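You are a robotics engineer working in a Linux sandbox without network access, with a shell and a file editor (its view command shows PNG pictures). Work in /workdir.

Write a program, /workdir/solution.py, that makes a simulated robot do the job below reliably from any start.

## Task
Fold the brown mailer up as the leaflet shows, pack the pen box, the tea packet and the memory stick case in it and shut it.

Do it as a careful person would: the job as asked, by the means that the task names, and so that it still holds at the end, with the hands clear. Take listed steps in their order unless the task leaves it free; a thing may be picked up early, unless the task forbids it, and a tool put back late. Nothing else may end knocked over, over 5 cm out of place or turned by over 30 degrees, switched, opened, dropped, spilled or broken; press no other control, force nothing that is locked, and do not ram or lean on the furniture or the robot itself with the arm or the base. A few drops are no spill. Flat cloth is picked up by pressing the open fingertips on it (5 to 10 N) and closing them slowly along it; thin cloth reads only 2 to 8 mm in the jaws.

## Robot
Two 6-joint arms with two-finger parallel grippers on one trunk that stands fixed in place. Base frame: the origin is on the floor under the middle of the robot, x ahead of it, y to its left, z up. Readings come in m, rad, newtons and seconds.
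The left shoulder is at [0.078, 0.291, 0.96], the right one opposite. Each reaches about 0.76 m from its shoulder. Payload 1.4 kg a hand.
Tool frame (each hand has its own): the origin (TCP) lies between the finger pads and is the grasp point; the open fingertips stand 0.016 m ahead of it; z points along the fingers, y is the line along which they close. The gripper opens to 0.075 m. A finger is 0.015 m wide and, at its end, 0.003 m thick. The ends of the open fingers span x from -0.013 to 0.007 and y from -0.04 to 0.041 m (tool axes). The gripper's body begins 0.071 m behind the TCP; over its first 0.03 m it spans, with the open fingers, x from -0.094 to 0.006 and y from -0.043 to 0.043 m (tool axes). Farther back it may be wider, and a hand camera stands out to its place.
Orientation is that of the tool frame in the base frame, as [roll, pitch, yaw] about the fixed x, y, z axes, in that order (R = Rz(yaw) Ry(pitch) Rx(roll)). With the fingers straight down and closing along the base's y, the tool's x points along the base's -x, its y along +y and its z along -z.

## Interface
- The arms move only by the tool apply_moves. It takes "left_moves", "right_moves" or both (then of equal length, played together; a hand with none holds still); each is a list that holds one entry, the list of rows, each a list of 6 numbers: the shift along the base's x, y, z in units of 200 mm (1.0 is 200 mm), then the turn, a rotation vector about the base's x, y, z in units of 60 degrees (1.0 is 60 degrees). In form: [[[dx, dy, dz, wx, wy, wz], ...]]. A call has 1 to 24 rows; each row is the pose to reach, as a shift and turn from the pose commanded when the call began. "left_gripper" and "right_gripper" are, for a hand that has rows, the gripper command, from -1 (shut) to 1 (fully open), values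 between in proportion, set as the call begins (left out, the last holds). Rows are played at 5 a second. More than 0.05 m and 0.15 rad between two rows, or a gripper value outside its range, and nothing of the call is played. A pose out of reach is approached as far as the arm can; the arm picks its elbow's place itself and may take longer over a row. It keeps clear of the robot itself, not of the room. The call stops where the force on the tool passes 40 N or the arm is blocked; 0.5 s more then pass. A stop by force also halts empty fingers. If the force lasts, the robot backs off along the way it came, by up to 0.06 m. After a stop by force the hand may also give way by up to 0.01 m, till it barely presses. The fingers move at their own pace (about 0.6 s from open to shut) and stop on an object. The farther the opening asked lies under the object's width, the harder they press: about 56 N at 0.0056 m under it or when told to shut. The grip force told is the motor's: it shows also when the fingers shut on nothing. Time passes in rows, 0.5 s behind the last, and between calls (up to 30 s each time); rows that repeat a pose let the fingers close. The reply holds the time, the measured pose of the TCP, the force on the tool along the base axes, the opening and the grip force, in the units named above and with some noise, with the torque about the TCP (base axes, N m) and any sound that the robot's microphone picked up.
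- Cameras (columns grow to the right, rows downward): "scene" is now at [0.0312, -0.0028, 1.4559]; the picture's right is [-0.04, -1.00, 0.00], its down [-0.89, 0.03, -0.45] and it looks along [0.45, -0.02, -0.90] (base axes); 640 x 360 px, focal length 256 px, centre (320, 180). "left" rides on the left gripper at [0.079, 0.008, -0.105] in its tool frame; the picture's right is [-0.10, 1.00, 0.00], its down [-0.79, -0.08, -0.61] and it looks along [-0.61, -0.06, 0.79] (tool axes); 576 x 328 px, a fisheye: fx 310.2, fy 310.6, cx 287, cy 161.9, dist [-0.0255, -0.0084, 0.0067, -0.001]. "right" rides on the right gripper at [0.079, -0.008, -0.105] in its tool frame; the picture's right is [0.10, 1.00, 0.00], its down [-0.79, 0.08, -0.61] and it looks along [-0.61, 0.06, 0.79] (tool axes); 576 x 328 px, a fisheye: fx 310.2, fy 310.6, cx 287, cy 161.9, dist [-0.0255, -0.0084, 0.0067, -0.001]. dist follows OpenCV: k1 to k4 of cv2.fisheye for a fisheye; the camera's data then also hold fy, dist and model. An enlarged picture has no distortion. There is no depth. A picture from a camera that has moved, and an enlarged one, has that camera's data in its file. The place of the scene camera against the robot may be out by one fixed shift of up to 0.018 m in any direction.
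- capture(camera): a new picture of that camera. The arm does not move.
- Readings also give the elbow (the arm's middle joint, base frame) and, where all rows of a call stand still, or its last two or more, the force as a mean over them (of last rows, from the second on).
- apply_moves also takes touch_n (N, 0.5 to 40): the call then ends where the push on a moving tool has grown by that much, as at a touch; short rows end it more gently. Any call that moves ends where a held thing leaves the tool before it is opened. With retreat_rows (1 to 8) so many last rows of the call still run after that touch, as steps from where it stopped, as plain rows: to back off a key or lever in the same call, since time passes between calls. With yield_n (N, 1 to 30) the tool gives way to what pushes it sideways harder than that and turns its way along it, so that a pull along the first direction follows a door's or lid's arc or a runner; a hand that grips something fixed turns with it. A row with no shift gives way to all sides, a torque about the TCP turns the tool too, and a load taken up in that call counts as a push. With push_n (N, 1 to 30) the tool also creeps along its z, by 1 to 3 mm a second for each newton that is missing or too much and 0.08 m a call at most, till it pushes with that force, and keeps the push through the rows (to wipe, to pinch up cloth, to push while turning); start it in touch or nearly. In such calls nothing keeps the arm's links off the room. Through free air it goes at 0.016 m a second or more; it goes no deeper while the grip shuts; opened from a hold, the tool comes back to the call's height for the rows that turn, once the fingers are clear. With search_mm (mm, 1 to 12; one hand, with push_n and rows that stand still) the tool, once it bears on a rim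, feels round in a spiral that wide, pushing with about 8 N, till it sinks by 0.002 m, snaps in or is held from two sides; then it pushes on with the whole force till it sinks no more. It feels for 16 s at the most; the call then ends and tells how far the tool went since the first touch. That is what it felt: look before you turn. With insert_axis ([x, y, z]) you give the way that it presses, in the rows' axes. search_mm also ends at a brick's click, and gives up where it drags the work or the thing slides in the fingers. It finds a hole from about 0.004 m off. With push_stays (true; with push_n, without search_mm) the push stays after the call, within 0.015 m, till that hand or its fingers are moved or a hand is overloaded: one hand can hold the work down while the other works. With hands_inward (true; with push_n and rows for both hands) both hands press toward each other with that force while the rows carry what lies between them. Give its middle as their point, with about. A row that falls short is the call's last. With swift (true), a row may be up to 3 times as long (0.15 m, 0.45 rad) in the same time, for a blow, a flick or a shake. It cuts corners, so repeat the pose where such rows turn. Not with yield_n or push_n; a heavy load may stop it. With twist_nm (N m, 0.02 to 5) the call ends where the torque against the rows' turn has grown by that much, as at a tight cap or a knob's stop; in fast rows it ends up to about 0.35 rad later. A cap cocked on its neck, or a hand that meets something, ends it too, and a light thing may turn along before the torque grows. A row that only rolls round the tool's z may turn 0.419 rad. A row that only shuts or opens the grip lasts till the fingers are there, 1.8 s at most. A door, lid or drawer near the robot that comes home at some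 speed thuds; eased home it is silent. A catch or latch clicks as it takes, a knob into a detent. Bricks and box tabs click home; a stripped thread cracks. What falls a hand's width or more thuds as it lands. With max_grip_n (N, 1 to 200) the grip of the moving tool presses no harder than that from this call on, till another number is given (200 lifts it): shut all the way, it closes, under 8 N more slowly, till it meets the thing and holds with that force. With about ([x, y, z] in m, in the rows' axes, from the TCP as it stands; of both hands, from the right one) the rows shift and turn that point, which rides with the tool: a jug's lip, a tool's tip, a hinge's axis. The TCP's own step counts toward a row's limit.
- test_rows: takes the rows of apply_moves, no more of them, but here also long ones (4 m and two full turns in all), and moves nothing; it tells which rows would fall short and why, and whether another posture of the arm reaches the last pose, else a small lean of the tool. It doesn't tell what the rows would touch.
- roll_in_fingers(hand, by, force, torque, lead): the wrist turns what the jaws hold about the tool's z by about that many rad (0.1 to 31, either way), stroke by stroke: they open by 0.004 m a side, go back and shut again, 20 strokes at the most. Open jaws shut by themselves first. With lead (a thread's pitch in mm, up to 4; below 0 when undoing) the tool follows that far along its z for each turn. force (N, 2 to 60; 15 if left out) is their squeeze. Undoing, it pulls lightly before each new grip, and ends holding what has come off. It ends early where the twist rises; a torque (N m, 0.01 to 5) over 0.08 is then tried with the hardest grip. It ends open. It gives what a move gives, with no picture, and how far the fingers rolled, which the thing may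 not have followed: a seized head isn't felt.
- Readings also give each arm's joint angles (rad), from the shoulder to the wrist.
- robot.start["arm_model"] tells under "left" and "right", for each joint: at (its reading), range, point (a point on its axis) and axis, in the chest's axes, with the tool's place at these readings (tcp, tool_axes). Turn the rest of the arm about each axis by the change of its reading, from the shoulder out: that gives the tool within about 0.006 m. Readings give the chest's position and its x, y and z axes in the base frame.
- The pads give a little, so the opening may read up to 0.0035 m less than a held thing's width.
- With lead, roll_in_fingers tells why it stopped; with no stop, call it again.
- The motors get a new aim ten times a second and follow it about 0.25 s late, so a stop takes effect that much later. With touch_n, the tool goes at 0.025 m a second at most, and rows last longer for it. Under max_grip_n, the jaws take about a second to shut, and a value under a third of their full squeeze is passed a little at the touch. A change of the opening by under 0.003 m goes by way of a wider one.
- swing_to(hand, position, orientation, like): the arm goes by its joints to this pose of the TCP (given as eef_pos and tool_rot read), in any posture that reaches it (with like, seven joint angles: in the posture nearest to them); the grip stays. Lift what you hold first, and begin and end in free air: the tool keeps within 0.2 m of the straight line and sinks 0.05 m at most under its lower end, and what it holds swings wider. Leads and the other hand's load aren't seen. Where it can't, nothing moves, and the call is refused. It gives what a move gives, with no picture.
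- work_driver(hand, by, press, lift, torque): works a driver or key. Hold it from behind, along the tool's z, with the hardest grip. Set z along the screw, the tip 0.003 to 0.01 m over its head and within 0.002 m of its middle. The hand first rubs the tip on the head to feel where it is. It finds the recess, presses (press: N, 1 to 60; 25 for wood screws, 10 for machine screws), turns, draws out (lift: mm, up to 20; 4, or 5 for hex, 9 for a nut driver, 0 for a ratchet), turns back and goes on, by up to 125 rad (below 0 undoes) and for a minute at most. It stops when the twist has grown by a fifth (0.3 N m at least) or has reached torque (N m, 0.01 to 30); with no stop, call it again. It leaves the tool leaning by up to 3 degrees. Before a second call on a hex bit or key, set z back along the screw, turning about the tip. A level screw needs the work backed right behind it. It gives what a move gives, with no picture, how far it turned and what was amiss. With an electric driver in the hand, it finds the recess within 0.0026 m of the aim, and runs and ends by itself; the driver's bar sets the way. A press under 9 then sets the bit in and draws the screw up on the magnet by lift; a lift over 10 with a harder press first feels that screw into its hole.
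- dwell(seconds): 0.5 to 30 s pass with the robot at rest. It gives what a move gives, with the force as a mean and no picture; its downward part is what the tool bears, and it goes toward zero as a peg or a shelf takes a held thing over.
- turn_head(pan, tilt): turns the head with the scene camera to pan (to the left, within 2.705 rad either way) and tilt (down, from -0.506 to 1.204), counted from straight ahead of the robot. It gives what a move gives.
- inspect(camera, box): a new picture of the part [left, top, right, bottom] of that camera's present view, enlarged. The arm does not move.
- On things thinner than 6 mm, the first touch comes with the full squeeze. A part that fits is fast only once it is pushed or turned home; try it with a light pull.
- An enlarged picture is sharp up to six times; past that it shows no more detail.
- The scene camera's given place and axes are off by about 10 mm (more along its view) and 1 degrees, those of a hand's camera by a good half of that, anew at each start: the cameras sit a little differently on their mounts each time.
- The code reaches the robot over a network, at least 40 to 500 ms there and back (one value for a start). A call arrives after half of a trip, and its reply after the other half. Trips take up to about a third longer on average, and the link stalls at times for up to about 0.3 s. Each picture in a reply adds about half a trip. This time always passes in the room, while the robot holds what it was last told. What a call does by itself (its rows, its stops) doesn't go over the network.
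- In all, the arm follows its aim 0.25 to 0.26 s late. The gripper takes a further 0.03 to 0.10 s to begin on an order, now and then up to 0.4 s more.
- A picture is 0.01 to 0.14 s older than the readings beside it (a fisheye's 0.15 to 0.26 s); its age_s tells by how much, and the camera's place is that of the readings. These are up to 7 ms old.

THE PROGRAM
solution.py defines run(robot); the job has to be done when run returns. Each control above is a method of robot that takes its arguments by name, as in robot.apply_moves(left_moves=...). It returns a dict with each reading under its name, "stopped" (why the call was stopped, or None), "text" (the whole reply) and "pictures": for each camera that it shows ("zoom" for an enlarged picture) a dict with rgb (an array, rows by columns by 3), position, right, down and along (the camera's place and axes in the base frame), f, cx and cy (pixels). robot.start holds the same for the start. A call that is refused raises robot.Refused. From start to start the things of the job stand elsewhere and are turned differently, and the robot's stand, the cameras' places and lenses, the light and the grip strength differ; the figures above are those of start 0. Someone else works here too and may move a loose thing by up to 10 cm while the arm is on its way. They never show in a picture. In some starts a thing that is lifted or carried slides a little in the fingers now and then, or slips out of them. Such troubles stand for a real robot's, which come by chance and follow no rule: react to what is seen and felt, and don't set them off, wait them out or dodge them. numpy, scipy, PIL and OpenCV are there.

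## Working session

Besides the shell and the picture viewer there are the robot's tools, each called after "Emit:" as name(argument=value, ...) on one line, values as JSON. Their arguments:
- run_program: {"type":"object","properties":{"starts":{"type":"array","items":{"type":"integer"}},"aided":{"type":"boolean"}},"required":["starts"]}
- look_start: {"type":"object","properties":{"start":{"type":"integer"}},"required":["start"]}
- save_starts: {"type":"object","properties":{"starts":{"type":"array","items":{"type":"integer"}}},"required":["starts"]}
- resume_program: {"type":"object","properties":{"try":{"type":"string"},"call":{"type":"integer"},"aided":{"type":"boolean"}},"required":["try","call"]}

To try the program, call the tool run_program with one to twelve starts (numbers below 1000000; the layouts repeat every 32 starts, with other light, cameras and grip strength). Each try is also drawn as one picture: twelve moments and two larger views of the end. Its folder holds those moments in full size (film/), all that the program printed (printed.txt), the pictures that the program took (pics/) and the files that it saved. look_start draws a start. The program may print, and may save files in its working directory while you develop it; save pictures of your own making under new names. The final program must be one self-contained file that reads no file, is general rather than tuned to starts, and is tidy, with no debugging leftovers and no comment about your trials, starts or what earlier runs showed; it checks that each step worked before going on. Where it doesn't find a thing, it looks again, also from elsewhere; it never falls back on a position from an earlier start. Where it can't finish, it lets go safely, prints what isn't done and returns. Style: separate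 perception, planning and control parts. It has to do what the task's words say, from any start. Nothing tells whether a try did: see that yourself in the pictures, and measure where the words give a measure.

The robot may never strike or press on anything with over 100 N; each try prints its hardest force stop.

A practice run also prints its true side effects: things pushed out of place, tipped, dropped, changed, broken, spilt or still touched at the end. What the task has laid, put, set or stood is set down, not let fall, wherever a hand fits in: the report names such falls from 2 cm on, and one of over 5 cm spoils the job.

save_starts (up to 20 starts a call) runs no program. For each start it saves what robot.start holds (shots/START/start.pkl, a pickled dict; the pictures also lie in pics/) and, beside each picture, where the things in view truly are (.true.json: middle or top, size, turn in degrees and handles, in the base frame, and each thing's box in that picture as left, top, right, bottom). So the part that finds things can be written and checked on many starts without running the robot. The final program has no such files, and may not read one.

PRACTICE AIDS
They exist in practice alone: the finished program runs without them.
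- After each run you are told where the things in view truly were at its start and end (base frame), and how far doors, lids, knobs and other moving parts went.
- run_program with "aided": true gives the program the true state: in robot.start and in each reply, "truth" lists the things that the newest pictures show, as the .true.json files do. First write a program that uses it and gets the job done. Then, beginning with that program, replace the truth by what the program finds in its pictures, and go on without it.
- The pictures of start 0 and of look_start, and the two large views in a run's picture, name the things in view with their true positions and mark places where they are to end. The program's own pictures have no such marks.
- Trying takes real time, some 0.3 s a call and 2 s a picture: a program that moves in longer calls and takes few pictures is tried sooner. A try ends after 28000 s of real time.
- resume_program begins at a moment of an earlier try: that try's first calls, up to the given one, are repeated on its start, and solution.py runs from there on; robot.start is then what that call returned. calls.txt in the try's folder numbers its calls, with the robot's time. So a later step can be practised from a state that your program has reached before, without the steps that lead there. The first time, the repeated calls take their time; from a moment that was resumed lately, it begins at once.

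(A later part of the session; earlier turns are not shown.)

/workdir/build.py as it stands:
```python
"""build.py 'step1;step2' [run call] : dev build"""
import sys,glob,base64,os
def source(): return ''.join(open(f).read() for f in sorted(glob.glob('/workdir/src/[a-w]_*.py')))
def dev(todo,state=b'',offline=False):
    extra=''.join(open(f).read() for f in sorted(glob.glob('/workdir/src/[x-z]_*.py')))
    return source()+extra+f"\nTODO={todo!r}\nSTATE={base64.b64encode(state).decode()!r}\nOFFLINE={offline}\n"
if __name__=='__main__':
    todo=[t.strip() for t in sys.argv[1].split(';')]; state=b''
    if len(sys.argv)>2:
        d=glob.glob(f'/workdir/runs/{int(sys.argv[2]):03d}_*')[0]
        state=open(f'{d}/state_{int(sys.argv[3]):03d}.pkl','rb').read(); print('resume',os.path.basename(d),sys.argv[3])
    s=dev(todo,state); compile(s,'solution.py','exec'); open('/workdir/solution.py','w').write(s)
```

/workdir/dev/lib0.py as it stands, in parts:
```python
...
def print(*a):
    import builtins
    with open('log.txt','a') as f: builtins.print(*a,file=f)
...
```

View /workdir/runs/054_start9/film.png

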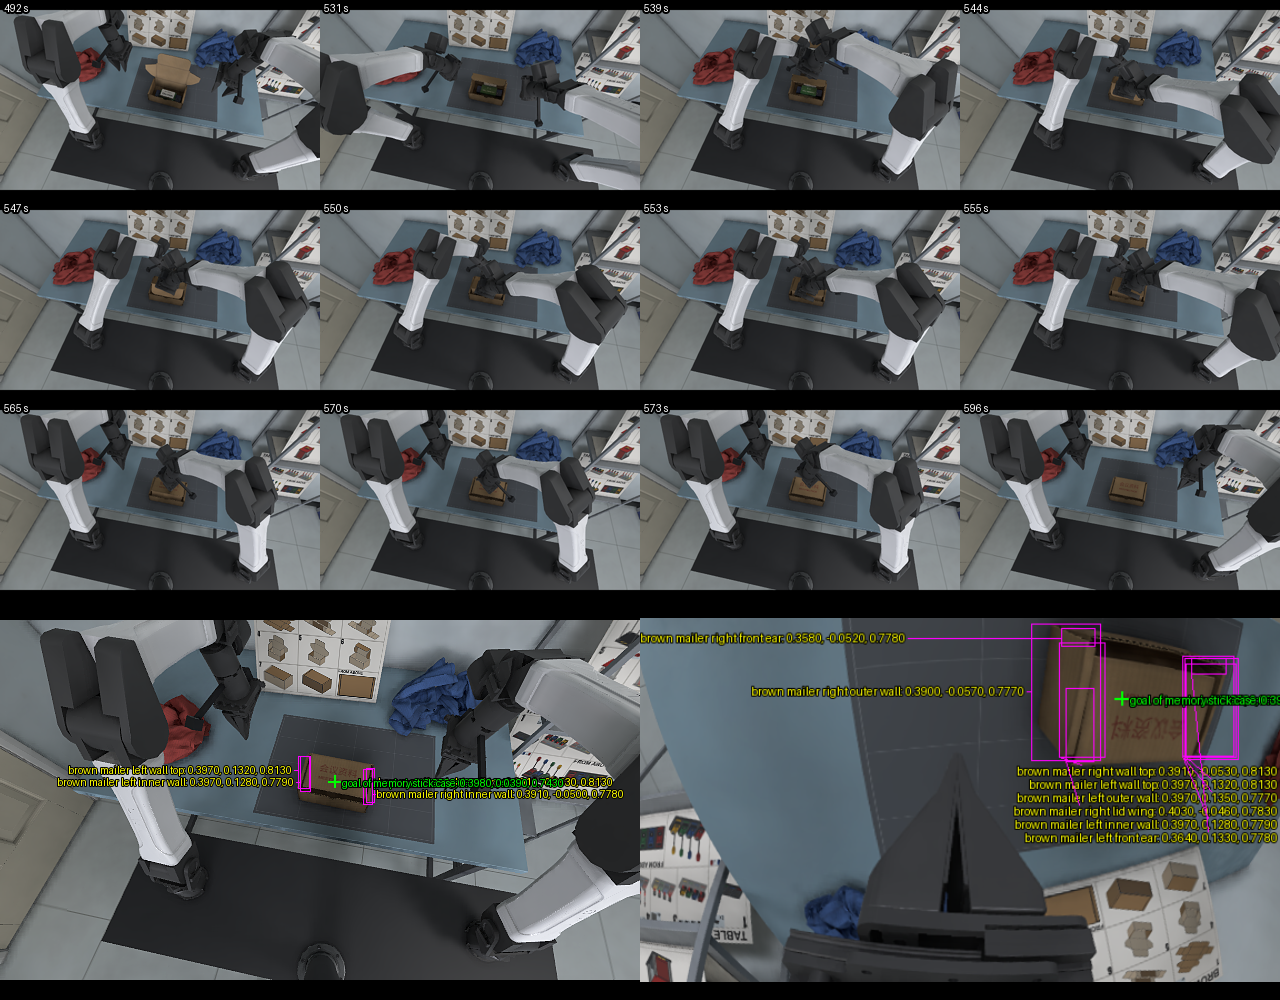

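```bash
cd /workdir && for n in 036 037 039 040 041 043 044 045 047; do echo $n $(grep -h '^TODO' runs/${n}_*/solution.py 2>/dev/null | cut -c1-420); done; cat dev/reach_items.py | head -30; cat dev/lay.py | head -40; cat dev/geom.py
```

```text
036 TODO=['setup(job)', 'place(job,405,50)', 'gridf(job)', 'upd(job)']
037 TODO=['upd(job)', 'fold_back_ear(job,RIGHT)', 'upd(job)', 'fold_back_ear(job,LEFT)', 'upd(job)', 'creep(job)']
039 TODO=['upd(job)', 'crease_front_wall(job)', 'upd(job)', 'raise_front_wall(job)', 'upd(job)', 'fold_front_ear(job,RIGHT)', 'upd(job)', 'fold_front_ear(job,LEFT)']
040 TODO=['upd(job)', 'pinch_front_wall(job,LEFT)', 'upd(job)', 'crease_strip(job,RIGHT)', 'let_go(job,LEFT)', 'rest(job,LEFT)', 'upd(job)', 'raise_back_wall(job)', 'upd(job)', 'roll(job,RIGHT)']
041 TODO=['upd(job)', 'raise_back_wall(job)', 'upd(job)', 'roll(job,RIGHT)']
043 TODO=['tabs(job,RIGHT)']
044 TODO=['let_go(job,LEFT)', 'setattr(job,"stand",Pose(vec(400,50,740),rz(-90)))', 'rest(job,LEFT,190)', 'rest(job,RIGHT,190)', 'upd(job)', 'pinch_front_wall(job,RIGHT)', 'upd(job)', 'crease_strip(job,LEFT)', 'upd(job)', 'roll(job,LEFT)', 'let_go(job,RIGHT)', 'rest(job,LEFT,190)', 'rest(job,RIGHT,190)', 'upd(job,"left","right","scene")']
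045 TODO=['roll(job,LEFT)', 'let_go(job,RIGHT)', 'rest(job,LEFT,190)', 'rest(job,RIGHT,190)', 'upd(job,"left","right","scene")']
047 TODO=['pack_all(job)', 'upd(job)', 'crease_wings(job)', 'upd(job)', 'crease_tuck(job)', 'upd(job)', 'wings_in(job)', 'upd(job)']
import sys,json,glob; sys.path.insert(0,'/workdir')
import build, numpy as np
G={}; exec(build.source(),G); globals().update(G)
def things(n):
    T={}
    for f in glob.glob(f'/workdir/shots/{n}/pics/*.true.json'):
        for t in json.load(open(f))['things']: T[t['name']]=t
    return T
if __name__=='__main__':
  for n in range(32):
    T=things(n); out=[]
    for name in ('pen box','tea packet','memory stick case'):
        if name not in T: out.append('   ?   '); continue
        t=T[name]; p=np.array(t['centre'])*1000; best=None
        for side in (0,8,16,24):
          for lean in (0,10,20,30):
            for flip in (0,180):
              for a in (1,-1):
                for b in (1,-1):
                  R=rz(t['yaw']+flip)@ry(a*lean)@rx(b*side)@DOWN
                  m=min(joints_for(1,Pose(p+h*UP,R))[1] for h in (0,50))
                  if m>0.2 and best is None: best=(lean,side)
        out.append(f"({p[0]:.0f},{p[1]:.0f},{t['yaw']:.0f}) {best}")
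    m=T['brown mailer']; print(n,[round(v*1000) for v in m['centre'][:2]],m['yaw'],*out)
import json,pickle,numpy as np,cv2
ims=[]
for s in range(32):
    th={}
    for c in ('scene','left','right'):
        for t in json.load(open(f'shots/{s}/pics/000_{c}.true.json'))['things']: th[t['name']]=t
    m=th['brown mailer']
    print(s,m['centre'][:2],m['yaw'],*[(n[0],th[n]['centre'][:2],int(th[n]['yaw'])) for n in ('pen box','tea packet','memory stick case') if n in th])
    st=pickle.load(open(f'shots/{s}/start.pkl','rb')); p=st['pictures']['scene']
    X,Y=np.meshgrid(np.arange(0.9,0.1,-0.005),np.arange(0.75,-0.65,-0.005),indexing='ij')
    d=np.stack([X,Y,X*0+0.74],-1)-p['position']; z=d@p['along']
    u=p['cx']+p['f']*(d@p['right'])/z; v=p['cy']+p['f']*(d@p['down'])/z
    im=cv2.remap(np.ascontiguousarray(p['rgb']),u.astype('f'),v.astype('f'),cv2.INTER_LINEAR)
    im=np.clip(im*1.5,0,255).astype('uint8')
    cv2.drawMarker(im,(150,100),(255,255,0),0,6); cv2.putText(im,str(s),(2,12),0,0.45,(255,255,0))
    ims.append(im)
g=np.vstack([np.hstack(ims[i:i+4]) for i in range(0,32,4)])
cv2.imwrite('v/a.png',g[...,::-1])
import sys; sys.path.insert(0,'/workdir/dev')
from lib0 import *
from builtins import print
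from scipy.spatial import cKDTree
def _box(x0,x1,y0,y1,t0,t1,st=6):
    g=lambda a,b: np.linspace(a,b,max(2,int(abs(b-a)/st)+2))
    P=np.stack(np.meshgrid(g(x0,x1),g(y0,y1),g(t0,t1),indexing='ij'),-1)
    m=np.ones(P.shape[:3],bool); m[1:-1,1:-1,1:-1]=False
    return P[m]
def _cyl(a,b,r,st=7):
    a=np.array(a,float);b=np.array(b,float); F=frame(b-a,x=[0.3,0.5,0.81]); out=[]
    for t in np.linspace(0,1,int(np.linalg.norm(b-a)/st)+2):
        for rr in ([r] if 0<t<1 else np.linspace(r/3,r,3)):
            an=np.linspace(0,2*np.pi,int(2*np.pi*rr/st)+3)[:-1]
            out.append(a+(b-a)*t+rr*(np.outer(np.cos(an),F[:,0])+np.outer(np.sin(an),F[:,1])))
    return np.vstack(out)
_cache={}
def hand_parts(hand,w):
    """w opening in mm; parts in tool frame, mm"""
    key=(hand,round(w))
    if key in _cache: return _cache[key]
    parts={}
    for s,n in ((1,'f+'),(-1,'f-')):
        pts=[]
        for t in list(np.arange(0,30,2.))+list(np.arange(30,88,4.)):
            th=2+0.17*t if t<29 else 7+0.37*(t-29); x0=max(-7-0.93*t,-94)
            pts.append(_box(x0,6,s*w/2,s*(w/2+th),t,t,3 if t<30 else 5))
        parts[n]=np.unique(np.vstack(pts),axis=0)
    parts['base']=np.vstack([_box(-94,6,s*w/2,s*(w/2+30),87,103) for s in (1,-1)])
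    parts['rail']=_box(-80,-10,-43-w/2*0.6,43+w/2*0.6,95,132)
    parts['motor']=_cyl((-44,0,132),(-44,0,215),33)
    c=8*SIDE[hand]
    parts['cam']=_box(62,98,c-17,c+17,112,155)
    parts['stick']=_box(-11,79,-5,5,145,155)
    for k in parts: parts[k]=parts[k]*[1,1,-1]+[0,0,16]
    _cache[key]=parts
    return parts
def arm_parts(hand,p,R,w):
    out={k:p+v@R.T/1000 for k,v in hand_parts(hand,w).items()}
    q,m=ik(hand,p,R)
    if q is not None:
        P,A,t,_=chain(hand,q)
        out['l4']=_cyl(P[4]*1000,P[3]*1000,33,10)/1000
        out['j4']=_cyl((P[3]-A[3]*0.04)*1000,(P[3]+A[3]*0.04)*1000,33,10)/1000
        e=unit(P[3]-P[2]); out['fore']=_cyl(P[3]*1000,(P[3]-0.2*e)*1000,35,12)/1000
    return out
def gap(A,B):
    best=(1,None,None)
    for kb,vb in B.items():
        T=cKDTree(vb)
        for ka,va in A.items():
            d=T.query(va,distance_upper_bound=best[0])[0].min()
            if d<best[0]: best=(d,ka,kb)
    return best
```

```bash
cd /workdir && ls shots/9 shots/9/pics; cat shots/9/pics/000_scene.json; python3 - <<'E'
import json
t=json.load(open('/workdir/shots/9/pics/000_scene.true.json'))
print(str(t)[:900])
E
ls -d shots/* | wc -l; for n in 037 039 040 041 043; do echo "--- $n"; grep -v ' F \[' runs/${n}_*/log.txt 2>/dev/null | cut -c1-150 | head -32; done
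```

```text
shots/9:
pics
start.pkl

shots/9/pics:
000_left.json
000_left.png
000_left.true.json
000_right.json
000_right.png
000_right.true.json
000_scene.json
000_scene.png
000_scene.true.json
{"position": [0.0365, -0.0176, 1.4619], "right": [-0.2087, -0.978, 0.0], "down": [-0.8408, 0.1794, -0.5108], "along": [0.4996, -0.1066, -0.8597], "f": 270.9, "cx": 320.0, "cy": 180.0, "age_s": 0.11}{'time_s': 0.0, 'things': [{'name': 'brown mailer', 'centre': [0.386, 0.118, 0.741], 'size': [0.191, 0.108, 0.003], 'yaw': -95.0, 'tilt': 0, 'foot_top_z': [0.74, 0.743], 'box': [212, 201, 282, 245]}, {'name': 'pen box', 'centre': [0.492, -0.293, 0.748], 'size': [0.148, 0.042, 0.016], 'yaw': -81.0, 'tilt': 0, 'foot_top_z': [0.74, 0.756], 'box': [349, 151, 397, 178]}, {'name': 'brown mailer inside', 'top': [0.39, 0.118, 0.743], 'size': [0.147, 0.081], 'yaw': -95.0}, {'name': 'tea packet', 'centre': [0.329, -0.28, 0.748], 'size': [0.09, 0.052, 0.016], 'yaw': 95.0, 'tilt': 0, 'foot_top_z': [0.74, 0.756], 'box': [369, 197, 405, 223]}, {'name': 'memory stick case', 'centre': [0.601, -0.323, 0.748], 'size': [0.075, 0.04, 0.016], 'yaw': 50.0, 'tilt': 0, 'foot_top_z': [0.74, 0.756], 'box': [359, 129, 384, 144]}, {'name': 'brown mailer right front ear', 'centre': [0.288, 0.01, 0.741], 'handles': [
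32
--- 037
== upd(job)
  19   @ [404, 57, 742] -90.0 
   state 19
== fold_back_ear(job,RIGHT)
  26  Rbe=16.7 @ [404, 57, 741] -90.0 
  28 pried Rbe=16.7 @ [404, 57, 741] -90.0 
  32  Rbe=164.0 @ [404, 57, 741] -90.0 
  34 folded Rbe=90.9 @ [404, 57, 741] -90.0 
   state 37
== upd(job)
  38  Rbe=90.9 @ [404, 57, 741] -90.0 
   state 38
== fold_back_ear(job,LEFT)
  45  Rbe=86.8 Lbe=39.8 @ [404, 57, 741] -90.0 
  47 pried Rbe=86.8 Lbe=15.9 @ [404, 57, 741] -90.0 
  51  Rbe=86.5 Lbe=172.0 @ [404, 57, 741] -90.0 
  53 folded Rbe=86.4 Lbe=96.6 @ [404, 57, 741] -90.0 
   state 56
== upd(job)
  57  Rbe=84.9 Lbe=96.6 @ [404, 57, 741] -90.0 
   state 57
== creep(job)
  64  FW=2.2 Rbe=84.9 Lbe=96.6 @ [404, 57, 741] -90.0 
  !! 65 right hand out of reach, approached as far as the arm can: row 2 (row 2: the arm would meet the other arm; short by 0.005 m and 0.105 rad)
  66 pried FW=2.2 Rbe=84.9 Lbe=96.6 @ [404, 57, 741] -90.0 
   state 66
--- 039
== upd(job)
  58  Rbe=84.5 Lbe=96.4 @ [404, 57, 741] -90.0 
   state 58
== crease_front_wall(job)
  64  FW=49.9 Row=2.7 Rbe=84.5 BW=5.3 Lbe=86.5 @ [384, 57, 783] -90.0 50
  71  FW=22.8 Rbe=84.5 Lbe=87.2 @ [397, 62, 742] -93.0 
   state 71
== upd(job)
  72  FW=22.8 Rbe=84.5 Lbe=87.2 @ [397, 62, 742] -93.0 
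   state 72
== raise_front_wall(job)
  77  FW=40.6 Rbe=84.5 Lbe=87.2 @ [397, 62, 741] -93.0 
  79  FW=126.3 Rbe=84.5 Lbe=87.2 @ [397, 62, 741] -93.0 
  81  Rfe=-14.5 FW=142.2 Rbe=84.5 Lfe=-14.5 Lbe=87.2 @ [397, 62, 741] -93.0 
  83  Rfe=-40.6 FW=151.0 Rbe=84.5 Lfe=-40.6 Lbe=87.2 @ [397, 62, 741] -93.0 
  85  Rfe=-77.4 FW=161.3 Rbe=84.5 Lfe=-77.4 Lbe=87.2 @ [397, 62, 741] -93.0 
  87  Rfe=-78.8 FW=161.8 Rbe=84.5 Lfe=-78.8 Lbe=87.2 @ [397, 62, 741] -93.0 
  89 free Rfe=-42.1 FW=93.8 Rbe=84.5 Lfe=-42.1 Lbe=87.2 @ [397, 62, 741] -93.0 
  93  Rfe=-42.1 FW=93.8 Rbe=84.5 Lfe=-42.1 Lbe=87.2 @ [397, 62, 742] -93.0 
   state 93
== upd(job)
  94  Rfe=-42.1 FW=93.8 Rbe=84.5 Lfe=-42.1 Lbe=87.2 @ [397, 62, 742] -93.0 
   state 94
== fold_front_ear(job,RIGHT)
  98  Rfe=-42.1 FW=88.5 Rbe=84.5 Lfe=-42.1 Lbe=87.2 @ [400, 59, 742] -96.0 
 101  Rfe=9.1 FW=88.5 Rbe=84.5 Lfe=-42.1 Lbe=87.2 @ [400, 59, 742] -96.0 
 103  Rfe=61.5 FW=88.5 Rbe=84.5 Lfe=-42.1 Lbe=87.2 @ [401, 60, 742] -95.0 
 105  Rfe=117.6 FW=88.4 Rbe=84.5 Lfe=-42.1 Lbe=87.2 @ [401, 60, 742] -95.0 
 107  Rfe=164.7 FW=88.4 Rbe=84.5 Lfe=-42.1 Lbe=87.2 @ [401, 60, 742] -95.0 
 109  Rfe=172.0 FW=88.1 Rbe=84.5 Lfe=-42.1 Lbe=87.2 @ [394, 57, 742] -99.0 
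 111 free Rfe=95.6 FW=88.4 Rbe=84.5 Lfe=-42.1 Lbe=87.2 @ [395, 57, 742] -99.0 
 117  Rfe=95.6 FW=88.2 Rbe=84.5 Lfe=-42.1 Lbe=87.2 @ [396, 58, 742] -98.0 
--- 040
== upd(job)
 142  Rfe=94.9 FW=91.8 Rbe=84.5 Lfe=95.2 Lbe=87.1 @ [392, 60, 741] -99.0 
   state 142
== pinch_front_wall(job,LEFT)
 146  Rfe=94.8 FW=88.5 Rbe=84.5 Lfe=95.2 Lbe=87.1 @ [393, 56, 742] -102.0 
   state 146
== upd(job)
 147  Rfe=94.8 FW=88.5 Rbe=84.5 Lfe=95.2 Lbe=87.1 @ [393, 56, 742] -102.0 
   state 147
== crease_strip(job,RIGHT)
 149  Rfe=94.8 FW=83.9 Rbe=84.5 Lfe=95.2 Lbe=87.1 @ [389, 58, 769] -102.0 5
 152  Rfe=94.8 FW=89.6 Riw=3.3 Row=4.9 Rwt=3.6 Rbe=84.5 Lfe=95.2 Lbe=87.1 @ [390, 62, 742] -102.0 
 154  Rfe=94.8 FW=89.8 Riw=9.4 Row=31.2 Rwt=10.2 Rbe=84.5 Lfe=95.2 Lbe=87.1 @ [390, 62, 742] -102.0 
 156  Rfe=94.8 FW=89.8 Riw=11.4 Row=90.5 Rwt=13.0 Rbe=84.5 Lfe=95.2 Lbe=87.1 @ [390, 62, 742] -102.0 
 158  Rfe=94.8 FW=89.8 Riw=1.4 Row=44.1 Rwt=1.3 Rbe=84.5 Lfe=95.2 Lbe=87.1 @ [390, 62, 742] -102.0 
   state 158
== let_go(job,LEFT)
   state 161
== rest(job,LEFT)
   state 162
== upd(job)
 163  Rfe=94.8 FW=89.7 Riw=1.4 Row=44.1 Rwt=1.3 Rbe=84.4 Lfe=95.2 Lbe=87.1 @ [390, 62, 742] -102.0 
   state 163
== raise_back_wall(job)
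 169  Rfe=94.8 FW=88.0 Riw=1.3 Row=43.2 Rwt=1.2 Rbe=84.4 Lfe=95.2 BW=14.3 Lbe=88.6 @ [386, 66, 742] -98.0 
 171  Rfe=94.8 FW=86.8 Riw=1.3 Row=42.5 Rwt=1.2 Rbe=84.4 Lfe=95.2 BW=30.1 Lbe=88.5 @ [380, 71, 741] -94.0 
 173  Rfe=94.8 FW=86.6 Riw=1.3 Row=42.5 Rwt=1.2 Rbe=84.4 Lfe=95.2 BW=42.9 Lbe=87.5 @ [379, 71, 741] -94.0 
 176  Rfe=94.8 FW=86.6 Riw=1.3 Row=42.5 Rwt=1.2 Rbe=84.4 Lfe=95.2 BW=42.1 Lbe=87.4 @ [379, 71, 741] -94.0 
 179  Rfe=87.9 FW=92.6 Riw=1.1 Row=41.2 Rwt=1.1 Rbe=84.4 Lfe=95.0 BW=21.5 Lbe=92.9 @ [341, 96, 742] -102.0 
  !! 180 left hand out of reach, approached as far as the arm can: row 5 (row 5: joint 4 at its end (1 is at the shoulder); short by 0.004 m and 0.122
 181  Rfe=87.9 FW=88.2 Riw=1.0 Row=41.2 Rwt=1.0 Rbe=84.4 Lfe=104.4 BW=24.0 Lbe=93.2 @ [339, 98, 743] -101.0 1
  !! 182 left hand out of reach, approached as far as the arm can: row 2 (row 2: joint 4 at its end (1 is at the shoulder); short by 0.01 m and 0.192 
--- 041
== upd(job)
 164  Rfe=94.8 FW=89.7 Riw=1.4 Row=44.1 Rwt=1.3 Rbe=84.4 Lfe=95.2 Lbe=87.1 @ [390, 62, 742] -102.0 
   state 164
== raise_back_wall(job)
 170  Rfe=94.8 FW=89.7 Riw=1.3 Row=43.5 Rwt=1.2 Rbe=84.4 Lfe=95.2 BW=56.9 Lbe=88.6 @ [392, 63, 741] -103.0 
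 175  Rfe=94.8 FW=89.7 Riw=1.3 Row=43.5 Rwt=1.2 Rbe=84.4 Lfe=95.2 BW=22.0 Lbe=89.0 @ [394, 63, 741] -104.0 
 179  Rfe=94.8 FW=89.7 Riw=1.3 Row=43.4 Rwt=1.2 Rbe=84.4 Lfe=95.2 BW=80.7 Lbe=87.9 @ [396, 62, 741] -105.0 
 184  Rfe=94.8 FW=89.7 Riw=1.3 Row=43.4 Rwt=1.2 Rbe=84.4 Lfe=95.1 BW=33.5 Lbe=87.9 @ [397, 62, 741] -106.0 
 188  Rfe=94.8 FW=89.7 Riw=1.3 Row=43.4 Rwt=1.2 Rbe=84.4 Lfe=95.1 BW=83.5 Lbe=86.4 @ [397, 62, 741] -106.0 
 190  Rfe=94.8 FW=89.7 Riw=1.3 Row=43.4 Rwt=1.2 Rbe=84.4 Lfe=95.1 BW=84.0 Lbe=86.3 @ [397, 62, 741] -106.0 
 193  Rfe=94.8 FW=89.7 Riw=1.2 Row=43.4 Rwt=1.2 Rbe=84.4 Lfe=95.1 BW=84.0 Lbe=86.3 Rw=1.2 @ [398, 62, 741] -106.0 
 195  Rfe=94.8 FW=89.7 Riw=1.2 Row=43.4 Rwt=1.2 Rbe=84.4 Lfe=95.1 BW=88.4 Lbe=87.7 Rw=1.2 @ [400, 63, 741] -108.0 
   state 195
== upd(job)
 196  Rfe=94.8 FW=89.7 Riw=1.2 Row=43.4 Rwt=1.2 Rbe=84.4 Lfe=95.1 BW=88.4 Lbe=87.7 Rw=1.2 @ [400, 63, 741] -108.0 
   state 196
== roll(job,RIGHT)
 199  Rfe=94.8 FW=89.7 Riw=12.5 Row=90.4 Rwt=14.2 Rbe=84.4 Lfe=95.1 BW=88.5 Lbe=87.8 Rw=1.2 @ [400, 63, 741] -108.0 
 202  Rfe=94.8 FW=89.7 Riw=13.2 Row=90.3 Rwt=62.4 Rbe=90.1 Lfe=95.1 BW=88.5 Lbe=87.9 Rw=1.2 @ [400, 63, 741] -108.0 
 205  Rfe=94.7 FW=89.7 Riw=15.2 Row=90.3 Rwt=99.2 Rbe=90.1 Lfe=95.1 BW=88.5 Lbe=87.9 Rw=1.2 @ [400, 63, 741] -108.0 
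 208  Rfe=94.2 FW=89.7 Riw=43.9 Row=90.3 Rwt=99.3 Rbe=90.0 Lfe=95.1 BW=88.5 Lbe=87.9 Rw=1.2 @ [400, 63, 741] -108.0 
 211  Rfe=93.2 FW=89.7 Riw=61.2 Row=90.3 Rwt=99.1 Rbe=89.8 Lfe=95.1 BW=88.5 Lbe=87.9 Rw=1.2 @ [400, 63, 741] -108.0 
 214  Rfe=89.5 FW=89.7 Riw=109.1 Row=89.9 Rwt=71.0 Rbe=89.5 Lfe=95.0 BW=88.9 Lbe=89.3 Rw=1.2 @ [400, 64, 741] -109.0 
 218  Rfe=88.8 FW=89.7 Riw=58.2 Row=51.3 Rwt=56.3 Rbe=89.5 Lfe=95.0 BW=89.0 Lbe=89.3 Rw=1.2 @ [400, 64, 741] -109.0 
   state 218
--- 043
== tabs(job,RIGHT)
207 full 89.9 69.8 110.3 w 8.7 g 49.9 [88.9 -0.6 32. ] [-0.7  1.5 -3.8]
209 full 89.9 69.8 110.3 w 8.7 g 50.0 [88.9 -0.6 32. ] [-0.7  1.5 -3.8]
211 ('g', 20) 90.0 69.7 110.3 w 9.3 g 21.5 [88.8 -0.7 32. ] [-0.7  1.5 -3.8]
213 ('g', 10) 90.0 69.7 110.3 w 9.3 g 11.6 [88.8 -0.7 32. ] [-0.7  1.5 -3.9]
215 ('g', 5) 90.0 69.8 110.2 w 9.6 g 6.2 [88.8 -0.7 32. ] [-0.7  1.5 -3.8]
  !! 216 heard: click, click
217 down 89.7 81.8 98.5 w 10.3 g 4.8 [91.2 -5.   9.9] [ 2.3 -1.5 -8. ]
219 tilt 90.3 81.8 98.5 w 9.8 g 3.8 [90.9 -8.3  8.1] [ 2.  -0.6 -8.2]
221 back 89.7 81.9 98.4 w 10.3 g 3.8 [88.6 -4.1 10.9] [ 2.4 -1.3  7. ]
223 open 89.7 81.9 98.1 w 30.0 g 0.0 [90.3 -0.9 21. ] [ 0.8 -0.4  1.8]
   state 223
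```

```bash
cd /workdir && python3 dev/lay.py >/dev/null && python3 dev/reach_items.py | cut -c1-130
```

```text
0 [365, 202] -113.0 (252,-191,-82) (0, 0) (380,-150,-90) (0, 0) (511,-253,43) (0, 0)
1 [323, 83] -93.0 (316,-385,-179) (0, 0) (380,-250,-90) (0, 0) (522,-243,29) (0, 0)
2 [391, 268] -117.0 (401,-266,138) (0, 0) (413,-140,-91) (0, 0) (585,-151,160) (30, 0)
3 [458, 178] -99.0 (359,-205,-100) (0, 0) (483,-206,173) (0, 0) (624,-153,-152) (30, 0)
4 [412, 323] -95.0 (358,-220,-166) (0, 0) (413,-85,-91) (0, 0) (608,-151,-104) (30, 8)
5 [380, 131] -70.0 (310,-154,-85) (0, 0) (427,-253,165) (0, 0) (539,-307,-60) (0, 0)
6 [462, 165] -74.0 (371,-167,-88) (0, 0) (491,-228,-125) (0, 0) (643,-187,27) (30, 8)
7 [362, 280] -67.0 (248,-185,-92) (0, 0) (380,-50,-90) (0, 0) (343,-167,91) (0, 0)
8 [448, 187] -122.0 (441,-287,172) (0, 0) (480,-150,-90) (0, 0) (649,-281,-174) (30, 0)
9 [386, 118] -95.0 (492,-293,-81) (0, 0) (329,-280,95) (0, 0) (601,-323,50) (30, 0)
10 [404, 165] -57.0 (353,-320,-161) (0, 0) (428,-207,-90) (0, 0) (584,-254,159) (20, 0)
11 [360, 206] -107.0 (327,-261,-61) (0, 0) (444,-232,101) (0, 0) (566,-162,-119) (20, 0)
12 [378, 87] -56.0 (336,-336,73) (0, 0) (494,-359,-42) (0, 0) (540,-245,-85) (0, 0)
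13 [454, 190] -101.0 (366,-122,83) (0, 0) (550,-224,-93) (0, 0) (456,-210,141) (0, 0)
14 [357, 192] -106.0 (276,-158,-95) (0, 0) (380,-150,-90) (0, 0) (477,-321,30) (0, 0)
15 [383, 211] -114.0 (346,-274,-23) (0, 0) (478,-213,-81) (0, 0) (626,-227,-60) (30, 8)
16 [324, 142] -108.0 (316,-372,-28) (0, 0) (380,-200,-90) (0, 0) (478,-239,-85) (0, 0)
17 [393, 70] -55.0 (313,-274,-86) (0, 0) (429,-319,-123) (0, 0) (543,-340,87) (0, 0)
18 [387, 229] -67.0 (324,-305,-155) (0, 0) (380,-150,-90) (0, 0) (499,-176,-102) (0, 0)
19 [366, 151] -89.0 (415,-329,0) (0, 0) (430,-200,-90) (0, 0) (564,-228,-103) (0, 0)
20 [417, 151] -110.0 (378,-206,-99) (0, 0) (486,-251,-162) (0, 0) (630,-298,58) (30, 8)
21 [467, 327] -76.0 (345,13,104) (0, 0) (501,-125,71) (0, 0) (631,-142,3) (30, 8)
22 [396, 133] -107.0 (310,-288,-104) (0, 0) (443,-337,-108) (0, 0) (604,-339,14) (20, 0)
23 [488, 180] -68.0 (373,-225,-89) (0, 0) (525,-305,-114) (0, 0) (640,-226,53) (30, 8)
24 [470, 242] -101.0 (333,-42,81) (0, 0) (480,-100,-90) (0, 0) (546,-181,-179) (10, 0)
25 [382, 212] -92.0 (345,-189,-90) (0, 0) (430,-150,-90) (0, 0) (529,-293,149) (0, 0)
26 [363, 143] -106.0 (316,-247,-87) (0, 0) (435,-287,-158) (0, 0) (573,-222,-63) (0, 0)
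27 [460, 249] -118.0 (395,-155,-86) (0, 0) (480,-100,-90) (0, 0) (647,-184,30) (30, 8)
28 [404, 186] -72.0 (330,-233,-86) (0, 0) (430,-200,-90) (0, 0) (494,-307,-36) (0, 0)
29 [448, 111] -100.0 (336,-317,-100) (0, 0) (444,-365,-54) (0, 0) (576,-372,43) (20, 0)
30 [469, 92] -84.0 (346,-172,79) (0, 0) (452,-287,-84) (0, 0) (668,-320,172) None
31 [388, 276] -99.0 (354,-153,30) (0, 0) (603,-153,172) (30, 0) (564,-33,-86) (30, 8)
```

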